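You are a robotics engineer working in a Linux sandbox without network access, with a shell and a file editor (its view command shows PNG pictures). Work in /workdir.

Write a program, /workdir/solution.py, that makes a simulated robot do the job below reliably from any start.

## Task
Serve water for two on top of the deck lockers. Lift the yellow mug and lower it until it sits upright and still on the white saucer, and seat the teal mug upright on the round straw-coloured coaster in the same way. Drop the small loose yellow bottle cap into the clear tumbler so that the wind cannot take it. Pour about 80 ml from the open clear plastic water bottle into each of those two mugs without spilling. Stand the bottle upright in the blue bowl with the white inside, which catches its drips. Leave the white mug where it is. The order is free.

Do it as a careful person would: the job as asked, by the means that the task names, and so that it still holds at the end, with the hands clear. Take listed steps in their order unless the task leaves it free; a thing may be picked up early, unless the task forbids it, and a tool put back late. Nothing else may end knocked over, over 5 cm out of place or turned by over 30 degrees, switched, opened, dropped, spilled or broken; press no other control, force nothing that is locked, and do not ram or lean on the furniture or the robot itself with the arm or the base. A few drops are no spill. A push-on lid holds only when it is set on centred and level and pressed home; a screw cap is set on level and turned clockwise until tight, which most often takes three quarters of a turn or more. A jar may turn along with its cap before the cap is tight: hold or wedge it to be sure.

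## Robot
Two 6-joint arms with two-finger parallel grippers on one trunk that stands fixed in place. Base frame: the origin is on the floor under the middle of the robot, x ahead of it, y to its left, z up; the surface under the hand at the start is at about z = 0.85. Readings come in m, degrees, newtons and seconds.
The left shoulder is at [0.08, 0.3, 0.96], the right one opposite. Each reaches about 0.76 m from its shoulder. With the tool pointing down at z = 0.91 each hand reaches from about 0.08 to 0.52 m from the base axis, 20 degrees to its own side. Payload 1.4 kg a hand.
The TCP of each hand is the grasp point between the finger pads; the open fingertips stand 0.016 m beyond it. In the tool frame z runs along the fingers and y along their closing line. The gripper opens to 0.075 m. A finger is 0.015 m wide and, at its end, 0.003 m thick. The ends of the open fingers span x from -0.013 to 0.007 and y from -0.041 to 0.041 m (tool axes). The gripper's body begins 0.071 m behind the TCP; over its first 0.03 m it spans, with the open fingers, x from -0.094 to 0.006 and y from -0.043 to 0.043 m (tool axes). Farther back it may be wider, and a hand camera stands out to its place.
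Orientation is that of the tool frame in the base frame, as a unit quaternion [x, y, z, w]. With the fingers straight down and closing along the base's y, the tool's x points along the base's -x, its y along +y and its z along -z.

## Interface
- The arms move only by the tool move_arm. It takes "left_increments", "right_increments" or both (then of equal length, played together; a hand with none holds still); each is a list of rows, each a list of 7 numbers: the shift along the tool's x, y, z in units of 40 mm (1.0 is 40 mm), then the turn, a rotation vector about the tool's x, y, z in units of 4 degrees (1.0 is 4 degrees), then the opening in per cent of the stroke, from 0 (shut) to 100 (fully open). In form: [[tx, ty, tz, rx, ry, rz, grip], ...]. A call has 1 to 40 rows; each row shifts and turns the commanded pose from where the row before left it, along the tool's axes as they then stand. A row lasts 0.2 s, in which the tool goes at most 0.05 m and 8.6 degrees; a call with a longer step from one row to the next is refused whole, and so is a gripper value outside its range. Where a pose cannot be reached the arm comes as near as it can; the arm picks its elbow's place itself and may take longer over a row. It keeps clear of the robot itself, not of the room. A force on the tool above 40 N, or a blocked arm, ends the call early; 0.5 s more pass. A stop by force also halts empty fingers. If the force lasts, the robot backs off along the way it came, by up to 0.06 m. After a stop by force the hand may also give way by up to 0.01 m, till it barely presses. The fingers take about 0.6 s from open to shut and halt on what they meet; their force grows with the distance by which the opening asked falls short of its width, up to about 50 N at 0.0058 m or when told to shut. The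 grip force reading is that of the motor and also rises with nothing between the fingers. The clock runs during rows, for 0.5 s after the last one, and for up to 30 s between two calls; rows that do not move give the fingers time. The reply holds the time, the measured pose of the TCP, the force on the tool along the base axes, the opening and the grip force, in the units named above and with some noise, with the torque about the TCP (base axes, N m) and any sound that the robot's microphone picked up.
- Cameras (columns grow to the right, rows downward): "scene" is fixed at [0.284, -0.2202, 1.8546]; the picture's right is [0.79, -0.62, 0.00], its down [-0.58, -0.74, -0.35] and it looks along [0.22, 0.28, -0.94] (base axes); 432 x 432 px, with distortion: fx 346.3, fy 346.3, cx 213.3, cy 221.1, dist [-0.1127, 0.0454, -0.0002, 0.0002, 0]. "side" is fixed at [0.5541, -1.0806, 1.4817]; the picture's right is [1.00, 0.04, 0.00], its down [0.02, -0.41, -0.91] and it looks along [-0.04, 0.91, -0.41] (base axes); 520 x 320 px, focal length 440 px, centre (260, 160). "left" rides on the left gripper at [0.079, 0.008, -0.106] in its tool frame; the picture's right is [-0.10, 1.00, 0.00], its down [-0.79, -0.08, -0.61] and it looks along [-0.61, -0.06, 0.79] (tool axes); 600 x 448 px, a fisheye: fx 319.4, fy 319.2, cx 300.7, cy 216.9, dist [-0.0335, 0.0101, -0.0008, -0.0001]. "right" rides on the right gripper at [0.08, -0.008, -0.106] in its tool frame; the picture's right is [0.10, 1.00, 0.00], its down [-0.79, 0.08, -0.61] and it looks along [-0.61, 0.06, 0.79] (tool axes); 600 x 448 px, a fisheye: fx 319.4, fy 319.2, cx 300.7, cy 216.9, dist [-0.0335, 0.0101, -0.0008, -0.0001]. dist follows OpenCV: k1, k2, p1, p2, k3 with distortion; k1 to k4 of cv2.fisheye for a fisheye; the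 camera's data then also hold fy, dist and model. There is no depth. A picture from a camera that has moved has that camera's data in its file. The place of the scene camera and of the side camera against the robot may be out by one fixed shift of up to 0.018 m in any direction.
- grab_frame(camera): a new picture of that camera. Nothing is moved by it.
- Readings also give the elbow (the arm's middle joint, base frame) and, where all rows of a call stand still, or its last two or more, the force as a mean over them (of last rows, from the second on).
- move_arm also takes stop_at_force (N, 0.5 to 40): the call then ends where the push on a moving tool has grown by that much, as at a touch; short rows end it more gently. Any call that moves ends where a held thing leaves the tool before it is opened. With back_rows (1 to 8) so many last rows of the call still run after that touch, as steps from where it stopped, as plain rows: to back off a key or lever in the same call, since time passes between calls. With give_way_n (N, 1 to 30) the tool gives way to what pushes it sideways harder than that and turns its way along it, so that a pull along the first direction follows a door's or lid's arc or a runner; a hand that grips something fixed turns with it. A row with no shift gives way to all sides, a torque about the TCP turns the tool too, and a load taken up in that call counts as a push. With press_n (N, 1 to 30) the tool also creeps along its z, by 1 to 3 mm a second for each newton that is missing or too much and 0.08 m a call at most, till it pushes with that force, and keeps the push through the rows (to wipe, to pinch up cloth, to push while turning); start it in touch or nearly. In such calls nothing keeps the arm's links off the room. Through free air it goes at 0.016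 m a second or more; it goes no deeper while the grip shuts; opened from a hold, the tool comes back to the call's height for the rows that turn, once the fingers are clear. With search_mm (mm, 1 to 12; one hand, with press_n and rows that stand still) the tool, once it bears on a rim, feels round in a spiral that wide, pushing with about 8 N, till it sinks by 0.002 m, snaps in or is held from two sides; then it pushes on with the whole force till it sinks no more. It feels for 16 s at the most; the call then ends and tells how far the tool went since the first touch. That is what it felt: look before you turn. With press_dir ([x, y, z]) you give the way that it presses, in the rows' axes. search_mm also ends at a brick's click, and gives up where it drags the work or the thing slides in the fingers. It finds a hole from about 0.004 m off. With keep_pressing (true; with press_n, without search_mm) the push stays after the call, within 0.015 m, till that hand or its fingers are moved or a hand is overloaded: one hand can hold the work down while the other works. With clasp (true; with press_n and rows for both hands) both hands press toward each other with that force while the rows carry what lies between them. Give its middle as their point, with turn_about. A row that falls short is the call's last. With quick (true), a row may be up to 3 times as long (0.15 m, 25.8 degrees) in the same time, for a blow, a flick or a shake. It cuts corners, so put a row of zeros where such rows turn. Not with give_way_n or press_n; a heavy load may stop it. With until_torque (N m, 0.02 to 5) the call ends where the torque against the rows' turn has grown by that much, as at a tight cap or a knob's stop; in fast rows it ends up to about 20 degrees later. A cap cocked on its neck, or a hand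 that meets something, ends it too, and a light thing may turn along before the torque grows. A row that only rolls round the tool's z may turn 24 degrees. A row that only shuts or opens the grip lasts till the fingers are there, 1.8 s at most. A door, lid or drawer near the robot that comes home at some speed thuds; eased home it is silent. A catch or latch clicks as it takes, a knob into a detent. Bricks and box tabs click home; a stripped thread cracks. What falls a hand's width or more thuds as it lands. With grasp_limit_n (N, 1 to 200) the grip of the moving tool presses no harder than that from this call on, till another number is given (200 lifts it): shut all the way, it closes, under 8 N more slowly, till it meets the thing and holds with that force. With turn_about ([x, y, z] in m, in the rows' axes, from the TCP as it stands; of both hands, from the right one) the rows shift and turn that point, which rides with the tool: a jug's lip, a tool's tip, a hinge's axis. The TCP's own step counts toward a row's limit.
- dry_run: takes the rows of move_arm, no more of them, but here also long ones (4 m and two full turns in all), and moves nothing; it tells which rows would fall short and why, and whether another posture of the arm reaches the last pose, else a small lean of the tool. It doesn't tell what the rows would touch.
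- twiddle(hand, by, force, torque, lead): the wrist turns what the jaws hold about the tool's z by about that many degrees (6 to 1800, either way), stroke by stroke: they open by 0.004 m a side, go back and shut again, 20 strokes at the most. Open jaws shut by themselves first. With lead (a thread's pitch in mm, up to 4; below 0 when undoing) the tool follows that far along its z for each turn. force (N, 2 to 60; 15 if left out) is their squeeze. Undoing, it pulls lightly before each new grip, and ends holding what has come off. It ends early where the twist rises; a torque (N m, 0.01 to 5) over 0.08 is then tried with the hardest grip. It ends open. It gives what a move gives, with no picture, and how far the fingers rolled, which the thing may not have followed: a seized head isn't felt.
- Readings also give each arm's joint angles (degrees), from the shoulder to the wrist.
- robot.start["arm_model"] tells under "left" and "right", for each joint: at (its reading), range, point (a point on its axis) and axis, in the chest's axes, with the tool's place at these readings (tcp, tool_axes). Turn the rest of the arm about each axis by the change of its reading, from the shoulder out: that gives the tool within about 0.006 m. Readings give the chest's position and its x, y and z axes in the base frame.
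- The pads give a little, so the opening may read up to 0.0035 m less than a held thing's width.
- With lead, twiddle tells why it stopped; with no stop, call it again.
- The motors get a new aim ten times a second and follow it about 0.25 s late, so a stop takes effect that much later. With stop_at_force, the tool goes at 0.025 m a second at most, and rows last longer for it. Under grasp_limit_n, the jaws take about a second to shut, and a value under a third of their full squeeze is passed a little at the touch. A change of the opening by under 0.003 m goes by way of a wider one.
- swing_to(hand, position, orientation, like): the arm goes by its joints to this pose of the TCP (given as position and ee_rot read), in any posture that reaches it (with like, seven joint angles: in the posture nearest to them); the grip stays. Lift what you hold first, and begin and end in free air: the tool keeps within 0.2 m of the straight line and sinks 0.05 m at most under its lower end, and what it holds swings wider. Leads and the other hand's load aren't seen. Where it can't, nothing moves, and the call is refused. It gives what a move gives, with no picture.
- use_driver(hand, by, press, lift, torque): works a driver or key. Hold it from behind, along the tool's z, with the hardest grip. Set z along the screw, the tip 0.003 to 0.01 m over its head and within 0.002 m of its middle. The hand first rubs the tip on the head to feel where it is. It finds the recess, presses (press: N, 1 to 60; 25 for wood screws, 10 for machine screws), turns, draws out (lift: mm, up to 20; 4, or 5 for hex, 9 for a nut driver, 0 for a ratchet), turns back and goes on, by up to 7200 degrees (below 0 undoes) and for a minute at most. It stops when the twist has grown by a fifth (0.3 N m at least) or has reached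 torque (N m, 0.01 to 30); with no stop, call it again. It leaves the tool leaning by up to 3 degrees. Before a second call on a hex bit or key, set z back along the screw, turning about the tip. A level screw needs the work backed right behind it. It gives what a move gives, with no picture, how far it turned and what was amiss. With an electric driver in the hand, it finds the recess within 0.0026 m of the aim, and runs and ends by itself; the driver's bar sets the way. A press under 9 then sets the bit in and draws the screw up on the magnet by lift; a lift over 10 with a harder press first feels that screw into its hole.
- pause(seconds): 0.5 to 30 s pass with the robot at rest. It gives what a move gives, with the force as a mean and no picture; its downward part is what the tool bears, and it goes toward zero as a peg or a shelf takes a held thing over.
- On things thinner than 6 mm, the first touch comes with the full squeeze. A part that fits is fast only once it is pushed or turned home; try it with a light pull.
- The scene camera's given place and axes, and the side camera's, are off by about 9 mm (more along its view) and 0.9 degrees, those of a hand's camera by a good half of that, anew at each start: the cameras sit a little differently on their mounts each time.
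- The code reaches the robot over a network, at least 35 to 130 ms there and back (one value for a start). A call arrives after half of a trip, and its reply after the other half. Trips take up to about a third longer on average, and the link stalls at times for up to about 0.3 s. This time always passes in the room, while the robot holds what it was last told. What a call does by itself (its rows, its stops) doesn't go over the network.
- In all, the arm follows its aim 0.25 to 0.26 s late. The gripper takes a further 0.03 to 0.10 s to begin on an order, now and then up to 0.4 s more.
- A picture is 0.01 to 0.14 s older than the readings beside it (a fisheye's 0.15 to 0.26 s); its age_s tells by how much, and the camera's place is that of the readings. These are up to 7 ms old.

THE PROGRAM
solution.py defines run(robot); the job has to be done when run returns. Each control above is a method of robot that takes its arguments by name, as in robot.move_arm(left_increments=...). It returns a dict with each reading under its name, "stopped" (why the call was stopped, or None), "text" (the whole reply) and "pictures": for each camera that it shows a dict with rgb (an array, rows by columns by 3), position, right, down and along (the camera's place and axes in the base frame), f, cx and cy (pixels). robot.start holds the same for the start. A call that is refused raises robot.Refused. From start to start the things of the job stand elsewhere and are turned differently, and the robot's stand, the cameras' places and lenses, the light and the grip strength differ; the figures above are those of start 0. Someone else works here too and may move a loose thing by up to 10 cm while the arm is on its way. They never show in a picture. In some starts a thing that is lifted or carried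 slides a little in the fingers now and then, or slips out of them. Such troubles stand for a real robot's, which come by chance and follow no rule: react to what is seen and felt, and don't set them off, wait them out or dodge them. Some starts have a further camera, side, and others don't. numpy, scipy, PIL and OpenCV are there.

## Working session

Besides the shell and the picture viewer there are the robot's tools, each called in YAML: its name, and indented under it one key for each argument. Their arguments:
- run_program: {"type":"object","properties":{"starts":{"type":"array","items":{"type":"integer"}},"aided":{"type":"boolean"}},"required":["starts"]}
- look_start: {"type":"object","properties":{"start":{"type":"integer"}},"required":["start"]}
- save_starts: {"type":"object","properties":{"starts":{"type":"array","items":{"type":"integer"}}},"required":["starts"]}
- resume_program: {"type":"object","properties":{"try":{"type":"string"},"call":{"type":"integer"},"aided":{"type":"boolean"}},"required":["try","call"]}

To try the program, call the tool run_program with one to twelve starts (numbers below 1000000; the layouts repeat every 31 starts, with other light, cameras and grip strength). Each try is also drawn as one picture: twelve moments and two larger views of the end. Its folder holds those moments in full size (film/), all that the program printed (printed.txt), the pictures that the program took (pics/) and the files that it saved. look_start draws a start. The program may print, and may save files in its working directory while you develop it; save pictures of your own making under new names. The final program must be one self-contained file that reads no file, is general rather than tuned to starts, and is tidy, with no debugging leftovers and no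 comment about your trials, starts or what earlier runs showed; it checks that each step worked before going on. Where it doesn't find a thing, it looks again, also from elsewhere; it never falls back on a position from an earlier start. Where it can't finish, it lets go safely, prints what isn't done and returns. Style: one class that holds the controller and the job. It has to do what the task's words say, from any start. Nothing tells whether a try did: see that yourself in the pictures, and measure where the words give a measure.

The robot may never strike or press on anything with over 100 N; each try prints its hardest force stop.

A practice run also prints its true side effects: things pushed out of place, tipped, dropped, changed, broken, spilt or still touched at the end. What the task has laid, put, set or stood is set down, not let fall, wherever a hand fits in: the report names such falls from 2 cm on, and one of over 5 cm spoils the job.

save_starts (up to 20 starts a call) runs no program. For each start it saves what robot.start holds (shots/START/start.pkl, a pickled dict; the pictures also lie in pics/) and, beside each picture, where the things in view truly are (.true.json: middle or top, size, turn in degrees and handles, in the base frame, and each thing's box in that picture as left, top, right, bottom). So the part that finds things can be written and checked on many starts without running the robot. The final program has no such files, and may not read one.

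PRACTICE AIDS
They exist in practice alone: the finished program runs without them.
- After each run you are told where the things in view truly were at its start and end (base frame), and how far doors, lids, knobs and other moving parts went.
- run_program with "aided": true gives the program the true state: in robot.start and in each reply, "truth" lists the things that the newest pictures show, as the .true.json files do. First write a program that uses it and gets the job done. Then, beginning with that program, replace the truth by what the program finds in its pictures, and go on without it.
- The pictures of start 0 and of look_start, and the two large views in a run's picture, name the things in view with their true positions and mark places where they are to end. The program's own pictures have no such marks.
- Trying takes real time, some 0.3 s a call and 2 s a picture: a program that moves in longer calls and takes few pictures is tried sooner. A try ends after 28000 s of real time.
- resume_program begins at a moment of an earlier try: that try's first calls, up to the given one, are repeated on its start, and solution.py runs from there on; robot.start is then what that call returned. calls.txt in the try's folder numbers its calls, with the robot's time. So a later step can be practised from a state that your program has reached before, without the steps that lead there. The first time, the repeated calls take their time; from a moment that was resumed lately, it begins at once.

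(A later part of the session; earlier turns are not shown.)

```bash
cd /workdir && cat src/g_job.py
```

```text
    # ------------------------------------------------------------------ picking and placing

    def goal_of(self, name):
        """Where the thing's foot is let go of; the cap is dropped from just inside the tumbler's rim."""
        seat, height = SEATS[name]
        if seat not in self.known:
            raise RuntimeError(f"the {seat} was not found")
        return self.foot(seat) + (0.08 if name == "cap" else height) * UP

    def seated(self, name):
        seat = SEATS[name][0]
        if name not in self.known or seat not in self.known:
            return name not in self.sought
        return bool(np.hypot(*(self.foot(name) - self.foot(seat))[:2]) < (0.03 if name == "cap" else 0.014))

    def close_in(self, hand, name, pose_now, cameras):
        """Goes to a pose that depends on where a thing is, looking on the way and on arrival."""
        self.travel(hand, pose_now(), short=0.1)
        self.look(hand, "scene")
        self.travel(hand, pose_now())
        for _ in range(4):
            views = self.look(*cameras)
            if name and not self.sees(views, name):
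                raise RuntimeError(f"the {name} is not where it was")
            pose = pose_now()
            miss = np.linalg.norm((pose - self.true_pose(hand)) * SCALE)
            if miss < 0.03:
                self.glide(hand, pose, 0.003)
            else:
                self.travel(hand, pose)
            if miss < 0.016:
                return
        raise RuntimeError(f"the {hand} hand does not come to rest")

    def pick(self, name, goal, plan=None):
        """Takes hold of a thing in a way that suits the goal too, and lifts it.  Gives the hand."""
        if self.holder(name):
            return self.holder(name)
        if name not in self.known:
            raise RuntimeError(f"the {name} was not found")
        plan = plan or self.plan_grasp(name, goal)
        if not plan:
            raise RuntimeError(f"no grasp suits the {name}")
        hand, grasp = plan[:2]
        opening, _, (least, most), force, weight = GRIPS[name]
        self.park(OTHER[hand])
        self.opening[hand] = opening
        self.close_in(hand, name, lambda: sum(self.grasp_poses(name, self.foot(name), grasp)), [hand])
        if self.contact_clearance(hand, name, self.foot(name), grasp, self.obstacles(skip=[name]), -0.003) < -0.004:
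            raise RuntimeError(f"something is in the way of the {name}")
        self.beside[hand] = name
        pose, back = self.grasp_poses(name, self.foot(name), grasp)
        self.glide(hand, pose + 0.5 * back, 0.003)
        self.look(hand)
        if np.linalg.norm(self.grasp_poses(name, self.foot(name), grasp)[0] - pose) > 0.012:
            raise RuntimeError(f"the {name} has moved")
        self.glide(hand, self.grasp_poses(name, self.foot(name), grasp)[0])
        self.grip(hand, 0.0, 7, grasp_limit_n=force)
        if not least < self.reply[hand + "_width"] < most:
            raise RuntimeError(f"the grasp missed the {name}")
        self.take_load(hand, name)
        self.lift(hand, weight + 0.0098 * (self.water.get(name, 0) - (name == "bottle") * sum(self.water.values())))
        return hand

    def lift(self, hand, weight):
        """Takes up the load's weight, raises it clear, and learns the true weight from the sag."""
        name, start = self.held[hand], self.as_pose(*self.true_frame(hand, self.wanted[hand]))
        foot = self.thing_frame(name)[0]
        shares = np.r_[0, 0, 0, np.linspace(0.15, 1, 6), 1]
        joints = self.joints_for(hand, start + np.outer(shares * self.hover_height(name, foot), np.r_[UP, 0, 0, 0]))[0]
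        self.weight[hand] = weight
        self.play(hand, joints, weight * np.minimum(np.arange(1, 11) / 4, 1))
        if name != "cap":
            sag = self.sag(hand, joints[-1])
            misses = joints[-1] + self.trim[hand] - self.read_joints(hand)
            self.weight[hand] += np.clip(misses @ sag / (sag @ sag), -1.5, 1.5)
            self.trim[hand] = np.zeros(6)
            self.play(hand, joints[[-1, -1]])
        self.look(hand)

    def place(self, hand, goal_now):
        """Sets the hand's load down upright at the goal, lets go, backs off and sees that it stands."""
        name, cameras = self.held[hand], [hand]

        def pose_at(rise):
            return self.carry_poses(self.load_frame(hand), goal_now() + rise * UP, azimuth)

        def hover():
            nonlocal azimuth
            azimuth, gap = self.plan_placing(hand, goal_now())
            if gap < -0.004:
                raise RuntimeError(f"there is no way to set the {name} down there")
            return pose_at(self.hover_height(name, goal_now()))

        azimuth = None
        if hover()[4] < 35 * DEG:
            cameras = [hand, "scene"] + self.watch_placing(hand, goal_now(), hover())
        else:
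            self.park(OTHER[hand])
        self.close_in(hand, None, hover, cameras)
        if name == "cap":
            self.glide(hand, pose_at(0), 0.003)
        else:
            self.glide(hand, pose_at(0.014), 0.003)
            self.look(*cameras)
            if np.linalg.norm((pose_at(0.014) - self.true_pose(hand)) * SCALE) > 0.02:
                self.lift(hand, self.weight[hand])
                raise RuntimeError(f"the {name} is not over its place")
            self.glide(hand, pose_at(0.008))
            self.lower(hand, pose_at(-0.002))
            if self.thing_frame(name)[0][2] > goal_now()[2] + 0.009:
                self.lift(hand, self.weight[hand])
                raise RuntimeError(f"the {name} came to rest too high")
        self.drop_load(hand)
        self.step_back(hand)
        if not self.sees(self.look(*dict.fromkeys(cameras + ["scene"])), name):
            raise RuntimeError(f"the {name} does not show where it was let go")

    def lower(self, hand, pose):
        """Comes down on the support and hands the load's weight over to it."""
        start = self.wanted[hand]
        joints = start + np.minimum(np.arange(1, 13) / 5, 1)[:, None] * (self.joints_for(hand, pose)[0] - start)
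        weight, self.weight[hand] = self.weight[hand], 0.0
        self.play(hand, joints, weight * np.clip(np.arange(9, -3, -1) / 6, 0, 1))
        self.weight[hand] = weight

    def step_back(self, hand):
        """Opens the fingers and draws them off the thing that they were round."""
        name, self.beside[hand] = self.beside[hand], None
        self.wanted[hand], self.trim[hand] = self.read_joints(hand), np.zeros(6)
        self.grip(hand, GRIPS[name].opening if name != "cap" else max(self.opening[hand], 0.039), 5)
        pose = self.true_pose(hand)
        self.follow(hand, np.array([pose, pose + self.grasp_poses(name, pose[:3], pose[3:])[1]]), 0.05)

    def watch_placing(self, hand, goal, pose):
        """Brings the other hand's camera to bear on the goal, if it can.  Gives the cameras that then see it."""
        other = OTHER[hand]
        poses = np.linspace(self.true_pose(hand), pose, 4)
        arm = self.arm_spheres(hand, poses, self.own_spheres(hand))[0]
        for elevations, distance in (((30, 42, 55), 0.3), ((20, 32, 45), 0.42)):
            watch = self.plan_view(other, goal + 0.09 * UP, elevations, distance, arm, self.obstacles(), 0.03)
            if watch is not None and not self.held[other]:
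                self.travel(other, watch)
                return [other]
        self.park(other)
        return []

    def seat(self, name, plan=None):
        """Brings a thing to where it is to end."""
        hand = self.holder(name)
        if hand and self.plan_placing(hand, self.goal_of(name))[1] < -0.002:
            self.set_aside(hand)
        if not self.seated(name):
            self.place(self.pick(name, self.goal_of(name), plan), lambda: self.goal_of(name))
        if not self.seated(name):
            raise RuntimeError(f"the {name} is not in its place")
        if name == "cap" and name in self.sought:
            self.sought.remove(name)
            self.forget(name)

    def set_aside(self, hand):
        """Puts the hand's load down on the nearest free spot."""
        name = self.held[hand]
        for spot in self.free_spots(name, self.thing_frame(name)[0])[:40]:
            if self.plan_placing(hand, spot)[1] > 0.004:
                return self.place(hand, lambda: spot)
        raise RuntimeError(f"there is no free spot for the {name}")

    # ------------------------------------------------------------------ pouring

    def prepare(self, name):
        """Brings an empty mug to where the bottle can be poured into it: its seat if that will do."""
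        if self.water[name] > SERVING - 12:
            return
        if self.holder(name):
            self.set_aside(self.holder(name))
        if name not in self.known:
            raise RuntimeError(f"the {name} was not found")
        spots = self.free_spots(name, np.array([0.55, 0.05, TOP]))[:25]
        choices = [(self.goal_of(name), 0.05), (self.foot(name), 0)] + [(spot, 0.05) for spot in spots[:8]]
        for spot, peak in choices[self.seated(name):] + [(spot, 1) for spot in [self.goal_of(name), *spots]]:
            room = self.pourable(name, spot, 0.012 if peak == 0 else 0.016)
            plan = room is not None and peak and self.plan_grasp(name, spot)
            if room is not None and (not peak or plan and plan.peak < peak):
                self.pour_room[name] = room
                if plan and spot[2] > TOP + 0.002:
                    self.seat(name, plan)
                elif plan:
                    self.place(self.pick(name, spot, plan), lambda: spot)
                return
        raise RuntimeError(f"there is no place to fill the {name}")

    def pourable(self, name, spot, margin):
        """The room that a pour would take with the mug at this spot; None if it or the other mug's can't be made."""
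        body = np.array([[spot[0], spot[1], 0.05, spot[2] + 0.09]]), np.zeros((0, 4))
        for other, room in self.pour_room.items():
            if other != name and self.water[other] < SERVING - 12 and self.gaps(room, body) < 0.005:
                return None
        pose = self.grasp_poses("bottle", np.zeros(3), np.array([0, GRIPS["bottle"].pitches[1] * DEG, 0]))[0]
        plan = self.plan_pour(name, spot, (-pose[:3] @ self.axes(pose), self.axes(pose).T), margin)
        return plan and plan[2]

    def measure(self, view, name):
        """Millilitres in a mug, from where its far wall turns bluer."""
        foot, heights = self.foot(name), np.arange(-0.002, 0.07, 0.0005)
        away = np.arctan2(*(foot - view["eye"])[1::-1]) + np.linspace(-45, 45, 31) * DEG
        points = foot + MUG_BORE * self.heading(away)[:, None] + heights[:, None] * UP
        rays = view["eye"] - points
        crossings = points + rays * (0.088 - heights[:, None]) / rays[..., 2:] - foot
        colours = self.sample(cv2.GaussianBlur(view["image"], (0, 0), 0.8), self.project(view, points), 0) + 4
        blue = np.log(colours[..., 2] / colours[..., 0])
        shows = np.hypot(crossings[..., 0], crossings[..., 1]) < MUG_BORE - 0.002
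        steps = np.median(np.where(shows[:, :-12], blue[:, :-12] - blue[:, 12:], 0), axis=0)
        if steps.max() < 0.04:
            return 0.0
        weights = np.maximum(steps - 0.6 * steps.max(), 0) * (np.abs(np.arange(len(steps)) - steps.argmax()) < 10)
        return max(0.0, (heights[6:-6] @ weights / weights.sum() - MUG_FLOOR) * np.pi * MUG_BORE ** 2 * 1e6)

    def tilt(self, name, pour, tilts):
        """Tilts the bottle through these angles, one a row, with its lip on the way to or over the mug."""
        poses = self.pour_poses(self.load_frame("right"), self.foot(name), pour, np.array(tilts))
        joints, room = self.joints_for("right", poses)
        if room.min() < -3 * DEG:
            raise RuntimeError("the pour is out of reach")
        self.play("right", joints)

    def fill(self, name):
        """Pours a serving into a mug while the left hand's camera watches the water rise."""
        if self.water[name] > SERVING - 12:
            return
        if name not in self.known:
            raise RuntimeError(f"the {name} was not found")
        self.pick("bottle", self.goal_of("bottle"))
        plans = (self.plan_pour(name, self.foot(name), self.load_frame("right"), k) for k in (0.01, 0.007, 0.004, 0.003))
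        plan = next(filter(None, plans), None)
        if not plan:
            raise RuntimeError(f"the bottle does not reach the {name}")
        pour, watch, _ = plan

        def upright():
            return self.pour_poses(self.load_frame("right"), self.foot(name), pour, np.zeros(1))[0]

        planned = self.foot(name)
        self.opening["left"] = STROKE
        self.park("left")
        self.travel("right", upright(), short=0.1)
        self.look("scene", "right")
        self.travel("right", upright())
        self.settle("right", 0.004)
        self.travel("left", watch)
        views = self.look("left", "right")
        if np.linalg.norm(self.foot(name) - planned) > 0.025 or not self.sees(views[:1], name):
            raise RuntimeError(f"the {name} has moved")
        self.tilt(name, pour, DRY_TILT * np.sin(np.linspace(0.03, 1, 24) * np.pi / 2) ** 2)
        try:
            self.pour(name, pour)
        finally:
            if self.held["right"]:
                self.tilt(name, pour, DRY_TILT * np.cos(np.linspace(0, 1, 20) * np.pi / 2) ** 2)
        if self.water[name] < SERVING - 12:
            raise RuntimeError(f"the {name} holds too little")

    def pour(self, name, pour):
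        planned = self.foot(name)
        for _ in range(2):
            self.settle("right")
            views = self.look("right", "left")
            if np.linalg.norm(self.foot(name) - planned) > 0.015 or not self.sees(views[1:], name):
                raise RuntimeError(f"the {name} has moved")
            self.tilt(name, pour, [DRY_TILT] * 3)
        self.settle("right")
        for _ in range(3):
            self.trickle(name, pour)
            self.tilt(name, pour, [DRY_TILT] * 6)
            before, self.water[name] = self.water[name], self.measure(self.look("left")[0], name)
            self.weight["right"] -= 0.0098 * (self.water[name] - before)
            if self.water[name] > SERVING - 7:
                break

    def trickle(self, name, pour):
        """Tilts on by small steps, and back when the serving is about to be reached."""
        tilt = max(DRY_TILT + 4 * DEG, self.onset - 4 * DEG)
        self.tilt(name, pour, np.r_[np.linspace(DRY_TILT, tilt, 8), tilt, tilt])
        start = volume = self.water[name]
        clock, rate = self.reply["t"], 0.0
        while tilt < 100 * DEG and volume + 1.6 * rate < SERVING:
            if rate < np.clip((SERVING - volume) / 4, 3, 9):
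                tilt += (1.0 if volume < start + 8 else 0.6) * DEG
            else:
                tilt += 0.05 * DEG
            self.tilt(name, pour, [tilt] * 2)
            view = self.snap("left")
            self.age(view)
            self.fit(view, [name, "bottle"], self.state.copy())
            level = max(volume, self.measure(view, name))
            rate = 0.4 * rate + 0.6 * min((level - volume) / (self.reply["t"] - clock), 20)
            volume, clock = level, self.reply["t"]
        self.onset = tilt
        wait = int(np.clip(((SERVING - volume) / max(rate, 1) - 0.8) / 0.2, 0, 4))
        self.tilt(name, pour, np.r_[[tilt] * wait, np.linspace(tilt, DRY_TILT, 6)[1:]])

    # ------------------------------------------------------------------ the job

    def wake(self):
        """Backs the hands away from the lockers and finds how their cameras sit."""
        for hand in SIDE:
            self.sweep(hand, self.polar(hand, 0, 0.22, 0.97, 90))
            for azimuth in (20, 35, 50):
                self.sweep(hand, self.polar(hand, azimuth, 0.38, 1.12, -3, yaw=-20))
                if self.calibrate_mount(self.snap(hand)):
                    break
            self.sweep(hand, self.polar(hand, *PARKED))

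    def survey(self):
        """Finds the things in the fixed cameras' pictures and in those of the hands, from place after place."""
        views = [self.snap(camera) for camera in self.fixed]
        for name in PLAIN:
            if name in self.sought and name not in self.known + self.loads():
                self.locate(name, views[:1], least=0.36)
        for view in views:
            self.absorb(view)
        for lookouts in LOOKOUTS:
            for hand in SIDE:
                if hand in lookouts and not self.held[hand]:
                    self.tried(self.travel, hand, self.polar(hand, *lookouts[hand]))
            pictures = self.look(*SIDE)[:2] + views
            for view in pictures:
                self.place_camera(view)
            for name in self.sought:
                if not self.holder(name) and not (name in self.known and self.sees(pictures, name)):
                    self.forget(name)
                    self.locate(name, pictures)
            for name in set(MUGS) & set(self.known):
                for view in pictures:
                    self.vote_handle(view, name)
            if len(self.known + self.loads()) == len(self.sought):
                break
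            for hand in SIDE:
                self.park(hand)

    def recover(self):
        """Clears the view after a mishap and looks at everything anew."""
        for hand in SIDE:
            if self.beside[hand] and not self.held[hand]:
                self.step_back(hand)
                self.look(hand, "scene")
        for hand in SIDE:
            self.tried(self.park, hand)
        self.survey()

    def tried(self, step, *arguments):
        """Runs a step and tells whether it went well."""
        try:
            step(*arguments)
        except (RuntimeError, self.robot.Refused) as trouble:
            print(f"{self.reply['t']:.0f} s: {trouble}")
            return False
        return True

    def attempt(self, step, *arguments):
        """Tries a step a few times, with a fresh look at everything in between."""
        for _ in range(3):
            if self.tried(step, *arguments):
                return
            self.tried(self.recover)

    def undone(self):
        return ([f"the {name} is not on or in the {seat}" for name, (seat, _) in SEATS.items() if not self.seated(name)]
                + [f"the {name} holds {volume:.0f} ml" for name, volume in self.water.items()
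                   if abs(volume - SERVING) > 12])

    def serve(self):
        self.tried(self.wake)
        self.attempt(self.survey)
        for _ in range(2):
            self.attempt(self.seat, "cap")
            for step in (self.prepare, self.fill):
                for name in self.water:
                    self.attempt(step, name)
            for name in ("bottle", "teal mug", "yellow mug"):
                self.attempt(self.seat, name)
            for hand in SIDE:
                if self.held[hand]:
                    self.attempt(self.set_aside, hand)
                self.attempt(self.park, hand)
            self.look(*self.fixed)
            if not self.undone():
                break
        print("Not done: " + "; ".join(self.undone()) if self.undone() else "Water is served.")


def run(robot):
    WaterService(robot).serve()
```

```bash
cd /workdir && cat src/e_plan.py src/f_move.py
```

```text
    # ------------------------------------------------------------------ planning

    def optimise(self, merit, low, high, count):
        """The best parameters in a box and their merit, by sampling ever closer round the best so far."""
        low, high = np.array(low), np.array(high)
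        draws = self.random.uniform(low, high, (count, len(low)))
        for width in (0.12, 0.06, 0.025):
            elite = draws[np.argsort(-merit(draws))[:12]]
            draws = elite[np.arange(count // 3) % len(elite)]
            draws[len(elite):] += width * (high - low) * self.random.standard_normal(draws[len(elite):].shape)
            draws = draws.clip(low, high)
        merits = merit(draws)
        return draws[merits.argmax()], merits.max()

    def handle_spheres(self, yaw):
        centres = HANDLE[1:5, :1] * self.heading(np.asarray(yaw))[..., None, :] + HANDLE[1:5, 1:] * UP
        return np.concatenate([centres, np.full(centres.shape[:-1] + (1,), 0.011)], -1)

    def hand_spheres(self, opening, name=None, load=None):
        """Spheres round a hand and the thing that it carries, in the tool's axes."""
        spheres = [self.both_fingers(FINGER, opening), PALM]
        if name:
            edge = self.heading(np.arange(8) * np.pi / 4) * (BODIES[name][0][0] - 0.008) + 0.01 * UP
            parts = [np.c_[edge, np.full(8, 0.01)]]
            parts += [[(0, 0, z, radius)] for radius, height in BODIES[name]
                      for z in np.arange(height - radius / 2, radius, -0.03)]
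            parts = np.concatenate(parts + ([self.handle_spheres(self.handle[name])] if name in self.handle else []))
            spheres.append(np.c_[load[0] + parts[:, :3] @ load[1].T, parts[:, 3]])
        return np.concatenate(spheres)

    def own_spheres(self, hand):
        name = self.held[hand]
        return self.hand_spheres(self.reply[hand + "_width"], name, name and self.load_frame(hand))

    def arm_spheres(self, hand, poses, spheres):
        """The spheres round a whole arm at these poses, in the base frame, and the joints' room."""
        joints, room = self.joints_for(hand, poses)
        links, radii = self.forward(hand, joints, links=True)
        centres = np.concatenate([poses[..., None, :3] + spheres[:, :3] @ self.axes(poses).swapaxes(-1, -2), links], -2)
        radii = np.broadcast_to(np.r_[spheres[:, 3], radii][:, None], centres.shape[:-1] + (1,))
        return np.concatenate([centres, radii], -1), room

    def obstacles(self, hand=None, skip=(), gone=()):
        """Upright cylinders (x, y, radius, top) and spheres to keep off.  A skipped mug leaves its handle;
        with a hand, the other arm counts too."""
        names = [name for name in self.known if name not in gone]
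        cylinders = [(*self.foot(name)[:2], radius, self.foot(name)[2] + height)
                     for name in names if name not in skip for radius, height in BODIES[name]]
        balls = [self.handle_spheres(self.handle[name]) + np.r_[self.foot(name), 0]
                 for name in names if name in self.handle]
        if hand:
            other = OTHER[hand]
            balls.append(self.arm_spheres(other, self.true_pose(other), self.own_spheres(other))[0] + [0, 0, 0, 0.01])
        return np.reshape(cylinders, (-1, 4)), np.concatenate(balls + [np.zeros((0, 4))])

    def gaps(self, spheres, obstacles):
        """The least distance of each set of spheres from the obstacles, the lockers and the railing; distances
        beyond a hand's width are not told apart."""
        x, y, z, radius = np.ascontiguousarray(np.moveaxis(np.float32(spheres), -1, 0))
        railing = max([0.81] + [self.foot(name)[0] + BODIES[name][0][0] + 0.02 for name in self.known])
        gaps = np.minimum(z - TOP + 0.005, railing - x)
        for cx, cy, size, top in np.float32(obstacles[0]):
            out, over = np.sqrt((x - cx) ** 2 + (y - cy) ** 2) - size, z - top
            apart = np.sqrt(np.maximum(out, 0) ** 2 + np.maximum(over, 0) ** 2)
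            gaps = np.minimum(gaps, apart + np.minimum(np.maximum(out, over), 0))
        low, high = (np.array([bound(part) for part in (x, y, z)]) for bound in (np.min, np.max))
        balls = obstacles[1]
        near = np.linalg.norm(balls[:, :3] - balls[:, :3].clip(low, high), axis=-1) < balls[:, 3] + 0.11
        for cx, cy, cz, size in np.float32(balls[near]):
            gaps = np.minimum(gaps, np.sqrt((x - cx) ** 2 + (y - cy) ** 2 + (z - cz) ** 2) - size)
        return (gaps - radius).min(-1)

    def clearance(self, hand, poses, spheres, obstacles):
        """How far the arm keeps from everything at each pose; negative too where a pose is out of reach."""
        spheres, room = self.arm_spheres(hand, poses, spheres)
        gaps = self.gaps(spheres, obstacles)
        return np.where(room > 0, gaps, np.minimum(gaps, 0) + 0.2 * room - 0.005)

    def route(self, hand, start, goal, spheres, obstacles, carrying):
        """Poses along a smooth curve that keeps clear of everything, and keeps low with a load; or None."""

        def curve(bends, count):
            t = np.linspace(0, 1, count)[:, None]
            return start + t * (goal - start) + t * (1 - t) * np.c_[4 * (1 - t) ** 2, 6 * t * (1 - t), 4 * t * t] @ bends

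        def costs(bends):
            poses = curve(bends, 24)
            gaps = self.clearance(hand, poses, spheres, obstacles)
            steps = np.linalg.norm(np.diff(poses, axis=-2) * SCALE, axis=-1)
            danger = np.maximum(wide - gaps, 0) ** 2 + 0.1 * np.maximum(0.006 - gaps, 0)
            height = carrying * np.maximum(poses[..., 1:, 2] - min(start[2], goal[2]), 0)
            return (steps * (1 + 30 * height) + (steps + 0.004) * 8000 * (danger[..., 1:] + danger[..., :-1])).sum(-1)

        def varied(elite, count, width):
            noise = self.random.standard_normal((count, 3, 6)) + self.random.standard_normal((count, 1, 6))
            bends = elite[np.arange(count) % len(elite)] + width * spread * noise * self.random.random((count, 1, 1))
            return np.concatenate([elite, bends])

        wide, elite = 0.024 if carrying else 0.03, np.zeros((1, 3, 6))
        span = np.clip(np.linalg.norm((goal - start) * SCALE), 0.12, 0.25)
        spread = span * np.array([0.35, 0.35, 0.35, 1.2, 0 if carrying else 1.2, 0])
        for effort in range(4):
            for width in (1 + effort, 1, 0.6, 0.4, 0.25, 0.15) * bool(effort):
                bends = varied(elite, 80 * effort * (1 + (width > 1)), width)
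                elite = bends[np.argsort(costs(bends))[:8]]
            poses = curve(elite[0], 80)
            gaps = self.clearance(hand, poses, spheres, obstacles)
            ends = min(gaps[0], gaps[-1]) - 0.003
            if gaps[-1] < -0.004:
                return None
            if gaps.min() > min((wide, 0.012, 0.009, 0.006)[effort], ends) and (effort or gaps[20:60].min() > wide):
                return poses
        return None

    def polar(self, hand, azimuth, radius, height, pitch, yaw=0, roll=0):
        """The true pose for one that is read, given from the arm's base in degrees that count outward."""
        angles = np.array([azimuth + yaw, 0, roll]) * SIDE[hand] * DEG + [0, pitch * DEG, 0]
        place = BASE * [1, SIDE[hand], 0] + radius * self.heading(np.array(azimuth * SIDE[hand] * DEG)) + height * UP
        return self.as_pose(*self.true_frame(hand, self.inverse(hand, place, self.axes(np.r_[place, angles]))[0]))

    @staticmethod
    def bearing(hand, place):
        return np.arctan2(place[1] - BASE[1] * SIDE[hand], place[0] - BASE[0])

    def grasp_poses(self, name, foot, grasps):
        """The pose of each grasp (azimuth, pitch, variant), and the step back from it into free air.
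        A mug is pinched at its rim, on the side that the variant's sign gives."""
        azimuth, pitch, variant = np.moveaxis(grasps, -1, 0)
        ahead, angles = self.heading(azimuth), np.stack([azimuth, pitch, 0 * pitch], -1)
        apex = self.axes(np.concatenate([ahead, angles], -1)) @ APEX
        if name == "bottle":
            position, back = foot + 0.004 * ahead + (0.1 + 0.012 * variant[..., None]) * UP, -0.07 * ahead
        elif name == "cap":
            position, back = foot + 0.002 * ahead + 0.001 * UP - apex, 0.035 * UP + 0 * ahead
        else:
            slope = np.tan(pitch)[..., None]
            depth = np.minimum(0.021, 0.04 * slope)
            chord = depth / slope + np.minimum(depth / np.tan(pitch[..., None] + 42 * DEG), 0)
            wall = 0.0355 * np.sign(variant[..., None]) * np.cross(UP, ahead)
            position, back = foot + wall + chord / 2 * ahead + (0.088 - depth) * UP - apex, (depth + 0.02) * UP
        return np.concatenate([position, angles], -1), np.concatenate([back, 0 * back], -1)

    def farther(self, hand, place, margin):
        """The shift of a pose that tests whether the arm has this much reach to spare."""
        return np.r_[(margin + SHORTFALL) * self.heading(self.bearing(hand, place)), 0, 0, 0]

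    def contact_clearance(self, hand, name, foot, grasps, obstacles, margin=0.0):
        """The clearance of grasps on a thing at this foot, from the step back to the hold, with a margin of reach."""
        poses, back = self.grasp_poses(name, foot, grasps)
        room = self.joints_for(hand, poses + self.farther(hand, foot, margin))[1]
        poses = np.stack([poses + (name == "cap") * back / 2, poses + back])
        gaps = self.clearance(hand, poses, self.hand_spheres(GRIPS[name].opening), obstacles).min(0)
        return np.where(room > 0, gaps, np.minimum(gaps, 0) + 0.2 * room - 0.005)

    def goal_clearance(self, hand, name, goal, grasps, turns, obstacles, margin):
        """The same where the thing has been carried to the goal and turned."""
        grasps = grasps + np.multiply.outer(turns, [1, 0, 0])
        gaps = self.contact_clearance(hand, name, goal, grasps, obstacles, margin)
        if name in self.handle:
            handles = self.handle_spheres(self.handle[name] + turns) + np.r_[goal, 0]
            gaps = np.minimum(gaps, self.gaps(handles, obstacles) + 0.005)
        return gaps

    def plan_grasp(self, name, goal):
        """The best way to take a thing and carry it to the goal, or None."""
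        hands = [hand for hand in (["right"] if name == "bottle" else SIDE) if not self.held[hand]]
        for margin in (0.012, 0.004, -0.003, -0.003):
            plans = [plan for plan in (self.best_grasp(hand, name, goal, margin) for hand in hands) if plan]
            if plans:
                return max(plans, key=lambda plan: plan.merit - 12 * plan.peak)
        return None

    def best_grasp(self, hand, name, goal, margin):
        """One hand's best grasp with this margin of reach, or None."""
        foot, pitches = self.foot(name), np.array(GRIPS[name].pitches) * DEG
        here = self.obstacles(skip=[name])
        there = self.obstacles(skip=["tumbler"] * (name == "cap"), gone=[name])
        offset = np.array([self.bearing(hand, foot), 0, 0])

        def gaps(draws):
            grasps = draws[..., :3] + offset
            turns = self.bearing(hand, goal) + draws[..., 3] - grasps[..., 0]
            return np.minimum(self.contact_clearance(hand, name, foot, grasps, here, max(margin, 0.002)),
                              self.goal_clearance(hand, name, goal, grasps, turns, there, margin))

        def merit(draws):
            free = gaps(draws)
            return (120 * np.minimum(free, 0.008) + 25 * np.minimum(free, 0.022) - draws[:, ::3] ** 2 @ [0.15, 0.15]
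                    - 2 * np.abs(draws[:, 1] - pitches[1]) - 0.2 * (name == "bottle") * draws[:, 2])

        best, score = self.optimise(merit, [-1.2, pitches[0], -1, -1.2], [1.2, pitches[2], 1, 1.2], 900)
        if gaps(best) < 0:
            return None
        grasp = best[:3] + offset
        start = self.grasp_poses(name, foot, grasp)[0]
        load = (foot - start[:3]) @ self.axes(start), self.axes(start).T
        end = self.carry_poses(load, goal + self.hover_height(name, goal) * UP, self.bearing(hand, goal) + best[3])
        start[2] += self.hover_height(name, foot)
        way = self.route(hand, start, end, self.hand_spheres(0.01, name, load), self.obstacles(gone=[name]), True)
        return None if way is None else Plan(hand, grasp, score, way[:, 2].max() - start[2])

    def carry_poses(self, load, foot, azimuths, tilts=np.eye(3)):
        """The poses at which a load has its foot there and is upright, with the tool at these azimuths; tilts
        turn it further about the foot."""
        spin = np.asarray(azimuths) - np.arctan2(load[1][2, 1], load[1][2, 0])
        axes = tilts @ self.turn(2, spin) @ load[1].T
        return self.as_pose(foot - axes @ load[0], axes)

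    def plan_placing(self, hand, goal):
        """The tool's best azimuth for setting its load down at the goal, and the clearance there."""
        name, load = self.held[hand], self.load_frame(hand)
        yaws = np.arange(-70, 71, 2) * DEG
        azimuths = self.bearing(hand, goal) + yaws
        poses = self.carry_poses(load, goal, azimuths)
        back = self.grasp_poses(name, goal, poses[:, 3:])[1]
        obstacles = self.obstacles(skip=[SEATS[name][0]] * (name == "cap"))
        gaps = self.clearance(hand, np.stack([poses, poses + back]), self.hand_spheres(GRIPS[name].opening), obstacles)
        room = self.joints_for(hand, poses + self.farther(hand, goal, 0.008))[1]
        poses[:, 2] += self.hover_height(name, goal)
        above = self.clearance(hand, poses, self.own_spheres(hand), obstacles)
        gaps = np.minimum(gaps.min(0), above + 0.003)
        best = np.argmax(np.minimum(gaps, 0.025) + 0.3 * np.minimum(room, 0) - 0.004 * yaws ** 2)
        return azimuths[best], gaps[best]

    def hover_height(self, name, goal):
        """How high over the goal a load must be to clear the rim of its seat."""
        seat = SEATS[name][0]
        on_seat = seat in self.known and np.hypot(*(goal - self.foot(seat))[:2]) < 0.03
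        return TOP + on_seat * BODIES[seat][0][1] + 0.027 - goal[2]

    def pour_poses(self, load, foot, pours, tilts):
        """The right hand's poses for pours (azimuth, direction, drop) into a mug at this foot, at these tilts."""
        azimuth, direction, drop = (column[..., None] for column in np.moveaxis(pours, -1, 0))
        toward, sine, cosine = self.heading(direction), np.sin(tilts)[:, None], np.cos(tilts)[:, None]
        height = drop[..., None] + np.maximum(0.088, 0.213 * cosine + 0.018 * sine)
        lip = foot + height * UP - np.interp(tilts, [0, 40 * DEG], [0.1, 0.012])[:, None] * toward
        base = lip - 0.213 * (sine * toward + cosine * UP) - 0.012 * (cosine * toward - sine * UP)
        turns = self.turn(2, direction) @ self.turn(1, tilts) @ self.turn(2, -direction)
        return self.carry_poses(load, base, azimuth, turns)

    def plan_pour(self, name, foot, load, margin):
        """The best pour into a mug at this foot, a pose from which the left hand can watch it, and the spheres
        that the right arm then takes up; or None."""
        tilts, spheres = np.array([0, 14, 28, 42, 55, 66, 75, 84, 94]) * DEG, self.hand_spheres(0.06, "bottle", load)
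        here = np.hypot(*(foot - self.foot(name))[:2]) < 0.03
        others = self.obstacles(skip=[name], gone=["bottle"] + [name] * (not here))
        radius, height = BODIES[name][0]
        obstacles = np.r_[others[0], [[foot[0], foot[1], radius, foot[2] + height]]], others[1]
        bearing = self.bearing("right", foot)

        def pours(draws):
            return draws @ [[1, 1, 0], [0, 1, 0], [0, 0, 1]] + [bearing, bearing + np.pi / 2, 0]

        def gaps(draws):
            poses = self.pour_poses(load, foot, pours(draws), tilts)
            room = np.minimum(self.joints_for("right", poses + self.farther("right", foot, margin))[1], 0)
            return np.where(room < 0, 0.2 * room, self.clearance("right", poses, spheres, obstacles)).min(-1)

        def merit(draws):
            return 100 * np.minimum(gaps(draws), 0.016) - 25 * draws[:, 2] - draws[:, :2] ** 2 @ [0.2, 0.6]

        best = self.optimise(merit, [-65 * DEG, -45 * DEG, 0.035], [25 * DEG, 25 * DEG, 0.085], 360)[0]
        if gaps(best) < min(margin, 0.012):
            return None
        arm = self.arm_spheres("right", self.pour_poses(load, foot, pours(best), tilts), spheres)[0]
        watch = self.plan_view("left", foot + 0.07 * UP, (50, 56, 64), 0.22, arm, others, 0.012 + margin)
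        return None if watch is None else (pours(best), watch, arm.reshape(-1, 4))

    def plan_view(self, hand, target, elevations, distance, arm, obstacles, margin):
        """A pose whose camera sees the target from about this far and this high (least, best, most), clear of
        and not blinded by the other arm's spheres at each of its poses; or None."""
        obstacles = obstacles[0], np.concatenate([obstacles[1], arm.reshape(-1, 4)])

        def assess(draws):
            azimuth, elevation, reach, spin, across, up = np.moveaxis(draws, -1, 0)
            sight = self.turn(2, self.bearing(hand, target) + azimuth) @ self.turn(1, elevation + np.pi / 2)
            axes = sight @ self.turn(2, spin) @ self.turn(1, -across) @ self.turn(0, -up) @ self.mount[hand][1].T
            ray = -reach[..., None] * sight[..., 2]
            poses = self.as_pose(target + ray - axes @ self.mount[hand][0], axes)
            line = target + np.linspace(0.3, 1, 8)[:, None] * ray[..., None, :]
            blind = self.gaps(np.insert(line, 3, 0.0, -1), (np.zeros((0, 4)), arm[-1]))
            steep = 0.1 * (70 * DEG - poses[..., 4]) + 0.05
            room = np.minimum(self.joints_for(hand, poses)[1] - 2 * DEG, 0)
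            gaps = self.clearance(hand, poses, self.hand_spheres(STROKE), obstacles)
            return poses, np.minimum(np.minimum(gaps, blind + 0.015), steep) + room

        def merit(draws):
            return (60 * np.minimum(assess(draws)[1], 0.045) - 8 * np.abs(draws[:, 2] - distance)
                    - 3 * np.abs(draws[:, 1] - elevations[1] * DEG) - 0.5 * draws[:, 4] ** 2)

        best = self.optimise(merit, [-1.2, elevations[0] * DEG, 0.85 * distance, -0.6, -0.65, 0.26],
                             [1.2, elevations[2] * DEG, 1.5 * distance, 3.8, 0.65, 0.44], 900)[0]
        pose, gap = assess(best)
        return pose if gap > margin else None

    def free_spots(self, name, near):
        """Vacant places amid the things where this one could stand, the nearest first."""
        feet = np.array([self.foot(other) for other in self.known])
        low, high = feet.min(0), feet.max(0)
        spots = self.lattice((low + high) / 2 * [1, 1, 0] + TOP * UP, (high - low)[:2] / 2 - 0.015, 0.025)
        body = np.c_[spots + 0.045 * UP, np.full(len(spots), BODIES[name][0][0])][:, None]
        cylinders, balls = self.obstacles(gone=[name])
        cylinders[:, 3] = 2
        room = self.gaps(body + [0, 0, 0.02, 0], (cylinders, balls))
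        order = np.argsort(np.linalg.norm(spots - near, axis=-1) - 4 * np.minimum(room, 0.03))
        return spots[order][room[order] > 0.012]

    # ------------------------------------------------------------------ moving

    def sag(self, hand, joints):
        """How far each joint gives way, in radians for each newton of load."""
        position, axes = self.forward(hand, joints[..., None, :] + np.r_[np.zeros((1, 6)), 1e-4 * np.eye(6)])
        heights = (position + axes @ self.load_centre[hand])[..., 2]
        return (heights[..., 1:] - heights[..., :1]) / 1e-4 / STIFFNESS

    def play(self, hand, joints, weights=None, **options):
        """Runs through these joint readings, one a row, aiming past them by what the load will sag."""
        joints = np.array(joints)
        weights = np.broadcast_to(self.weight[hand] if weights is None else weights, len(joints))
        aims = joints + self.trim[hand] + self.sag(hand, joints) * weights[:, None]
        rows = []
        for position, axes in zip(*self.forward(hand, np.clip(aims, *JOINT_RANGE))):
            start, turned = self.command[hand]
            shift, turn = (position - start) @ turned, Rotation.from_matrix(turned.T @ axes).as_rotvec()
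            parts = int(max(np.linalg.norm(shift) / 0.048, np.linalg.norm(turn) / (8.3 * DEG))) + 1
            for part in range(parts):
                step = Rotation.from_rotvec(-turn * part / parts).apply(shift / parts)
                rows.append(np.r_[step / 0.04, turn / parts / (4 * DEG), 100 * self.opening[hand] / STROKE].tolist())
            self.command[hand] = position, axes
        self.wanted[hand] = joints[-1]
        for first in range(0, len(rows), 40):
            self.reply = self.robot.move_arm(**{hand + "_increments": rows[first:first + 40]}, **options)
            lost = self.held[hand] and self.reply[hand + "_width"] < GRIPS[self.held[hand]].widths[0]
            if lost:
                self.drop_load(hand)
            if self.reply["stopped"] or "out of reach" in self.reply["text"]:
                reason = self.reply["stopped"] or "out of reach"
                self.resume(hand)
                raise RuntimeError(f"the {hand} arm stopped: {reason}")
            if lost:
                raise RuntimeError(f"the {hand} hand lost its load")

    def resume(self, hand):
        """After a stop the robot's own aim is unknown, so this sets a new one where the arm is."""
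        self.wanted[hand], self.trim[hand] = self.read_joints(hand), np.zeros(6)
        aim = self.wanted[hand] + self.sag(hand, self.wanted[hand]) * self.weight[hand]
        position, axes = self.command[hand] = self.forward(hand, np.clip(aim, *JOINT_RANGE))
        self.reply = self.robot.swing_to(hand=hand, position=position.tolist(), like=self.reply[hand + "_joint angles"],
                                         orientation=Rotation.from_matrix(axes).as_quat().tolist())

    def follow(self, hand, poses, speed):
        """Goes along a path of poses at about this speed, starting and stopping gently."""
        lengths = np.r_[0, np.cumsum(np.linalg.norm(np.diff(poses, axis=0) * SCALE, axis=-1))]
        count = int(lengths[-1] / (0.2 * speed)) + 3
        paces = np.minimum(np.minimum(np.arange(count) + 1, count - np.arange(count)), 3)
        stations = np.r_[np.cumsum(paces) / paces.sum(), 1] * lengths[-1]
        joints, room = self.joints_for(hand, np.array([np.interp(stations, lengths, part) for part in poses.T]).T)
        if room[-1] < -3 * DEG:
            raise RuntimeError(f"the {hand} arm cannot reach")
        self.play(hand, joints)

    def glide(self, hand, pose, tolerance=0.0015):
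        """A short straight move, corrected until the readings agree with it."""
        self.follow(hand, np.array([self.as_pose(*self.true_frame(hand, self.wanted[hand])), pose]), 0.045)
        self.settle(hand, tolerance)

    def settle(self, hand, tolerance=0.0015):
        joints = self.wanted[hand]
        for _ in range(3):
            misses = joints - self.read_joints(hand)
            if np.linalg.norm(self.forward(hand, joints)[0] - self.reading(hand)[0]) < tolerance:
                break
            self.trim[hand] = np.clip(self.trim[hand] + 0.9 * misses, -0.25 / STIFFNESS - DEG, 0.25 / STIFFNESS + DEG)
            self.play(hand, [joints] * 2)

    def travel(self, hand, goal, short=0.0):
        """Goes to a pose by a free way, or to where so much of the way is left."""
        carrying = self.held[hand] not in (None, "cap")
        poses = self.route(hand, self.true_pose(hand), goal, self.own_spheres(hand), self.obstacles(hand), carrying)
        if poses is None:
            raise RuntimeError(f"the {hand} arm has no free way")
        left = np.r_[np.cumsum(np.linalg.norm(np.diff(poses, axis=0) * SCALE, axis=-1)[::-1])[::-1], 0]
        if short and left[0] < short + 0.04:
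            return
        self.trim[hand] = np.zeros(6)
        self.follow(hand, poses[left >= short], 0.1 if carrying else 0.2)

    def sweep(self, hand, pose):
        """Goes to a pose by turning the joints evenly; for moves that keep away from the lockers."""
        start, goal = self.wanted[hand], self.joints_for(hand, pose)[0]
        steps = np.linspace(0, 1, int(np.abs(goal - start).max() / (7 * DEG)) + 3)[1:]
        self.play(hand, start + np.r_[steps, 1][:, None] * (goal - start))

    def park(self, hand):
        pose = self.polar(hand, *PARKED)
        if not self.held[hand] and np.linalg.norm(self.true_pose(hand)[:3] - pose[:3]) > 0.05:
            self.travel(hand, pose)

    def grip(self, hand, opening, rows=4, **options):
        self.opening[hand] = opening
        self.play(hand, [self.wanted[hand]] * rows, **options)

    def take_load(self, hand, name):
        """From now on the thing is tracked in the tool's axes."""
        position, axes = self.true_frame(hand)
        foot, slot = (self.foot(name) - position) @ axes, self.slot[hand, "load"]
        if name not in MUGS:
            foot[1] = 0
        self.restart((hand, "load"), np.r_[foot, Rotation.from_matrix(axes.T).as_rotvec()], [0.0015] * 3 + [DEG] * 3)
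        self.covariance[slot, slot] += self.slide(hand, 0.002, (8 if name in MUGS else 2) * DEG)
        self.load_centre[hand] = foot + axes[2] * BODIES[name][0][1] * 0.45
        self.held[hand] = name
        self.forget(name)

    def drop_load(self, hand):
        """From now on the hand's load is tracked where it stands."""
        name = self.held[hand]
        foot, axes = self.thing_frame(name)
        if name in self.handle:
            self.handle[name] += np.arctan2(axes[1, 0], axes[0, 0])
        self.held[hand], self.weight[hand] = None, 0.0
        self.put(name, self.resting(name, foot), 0.012)
```

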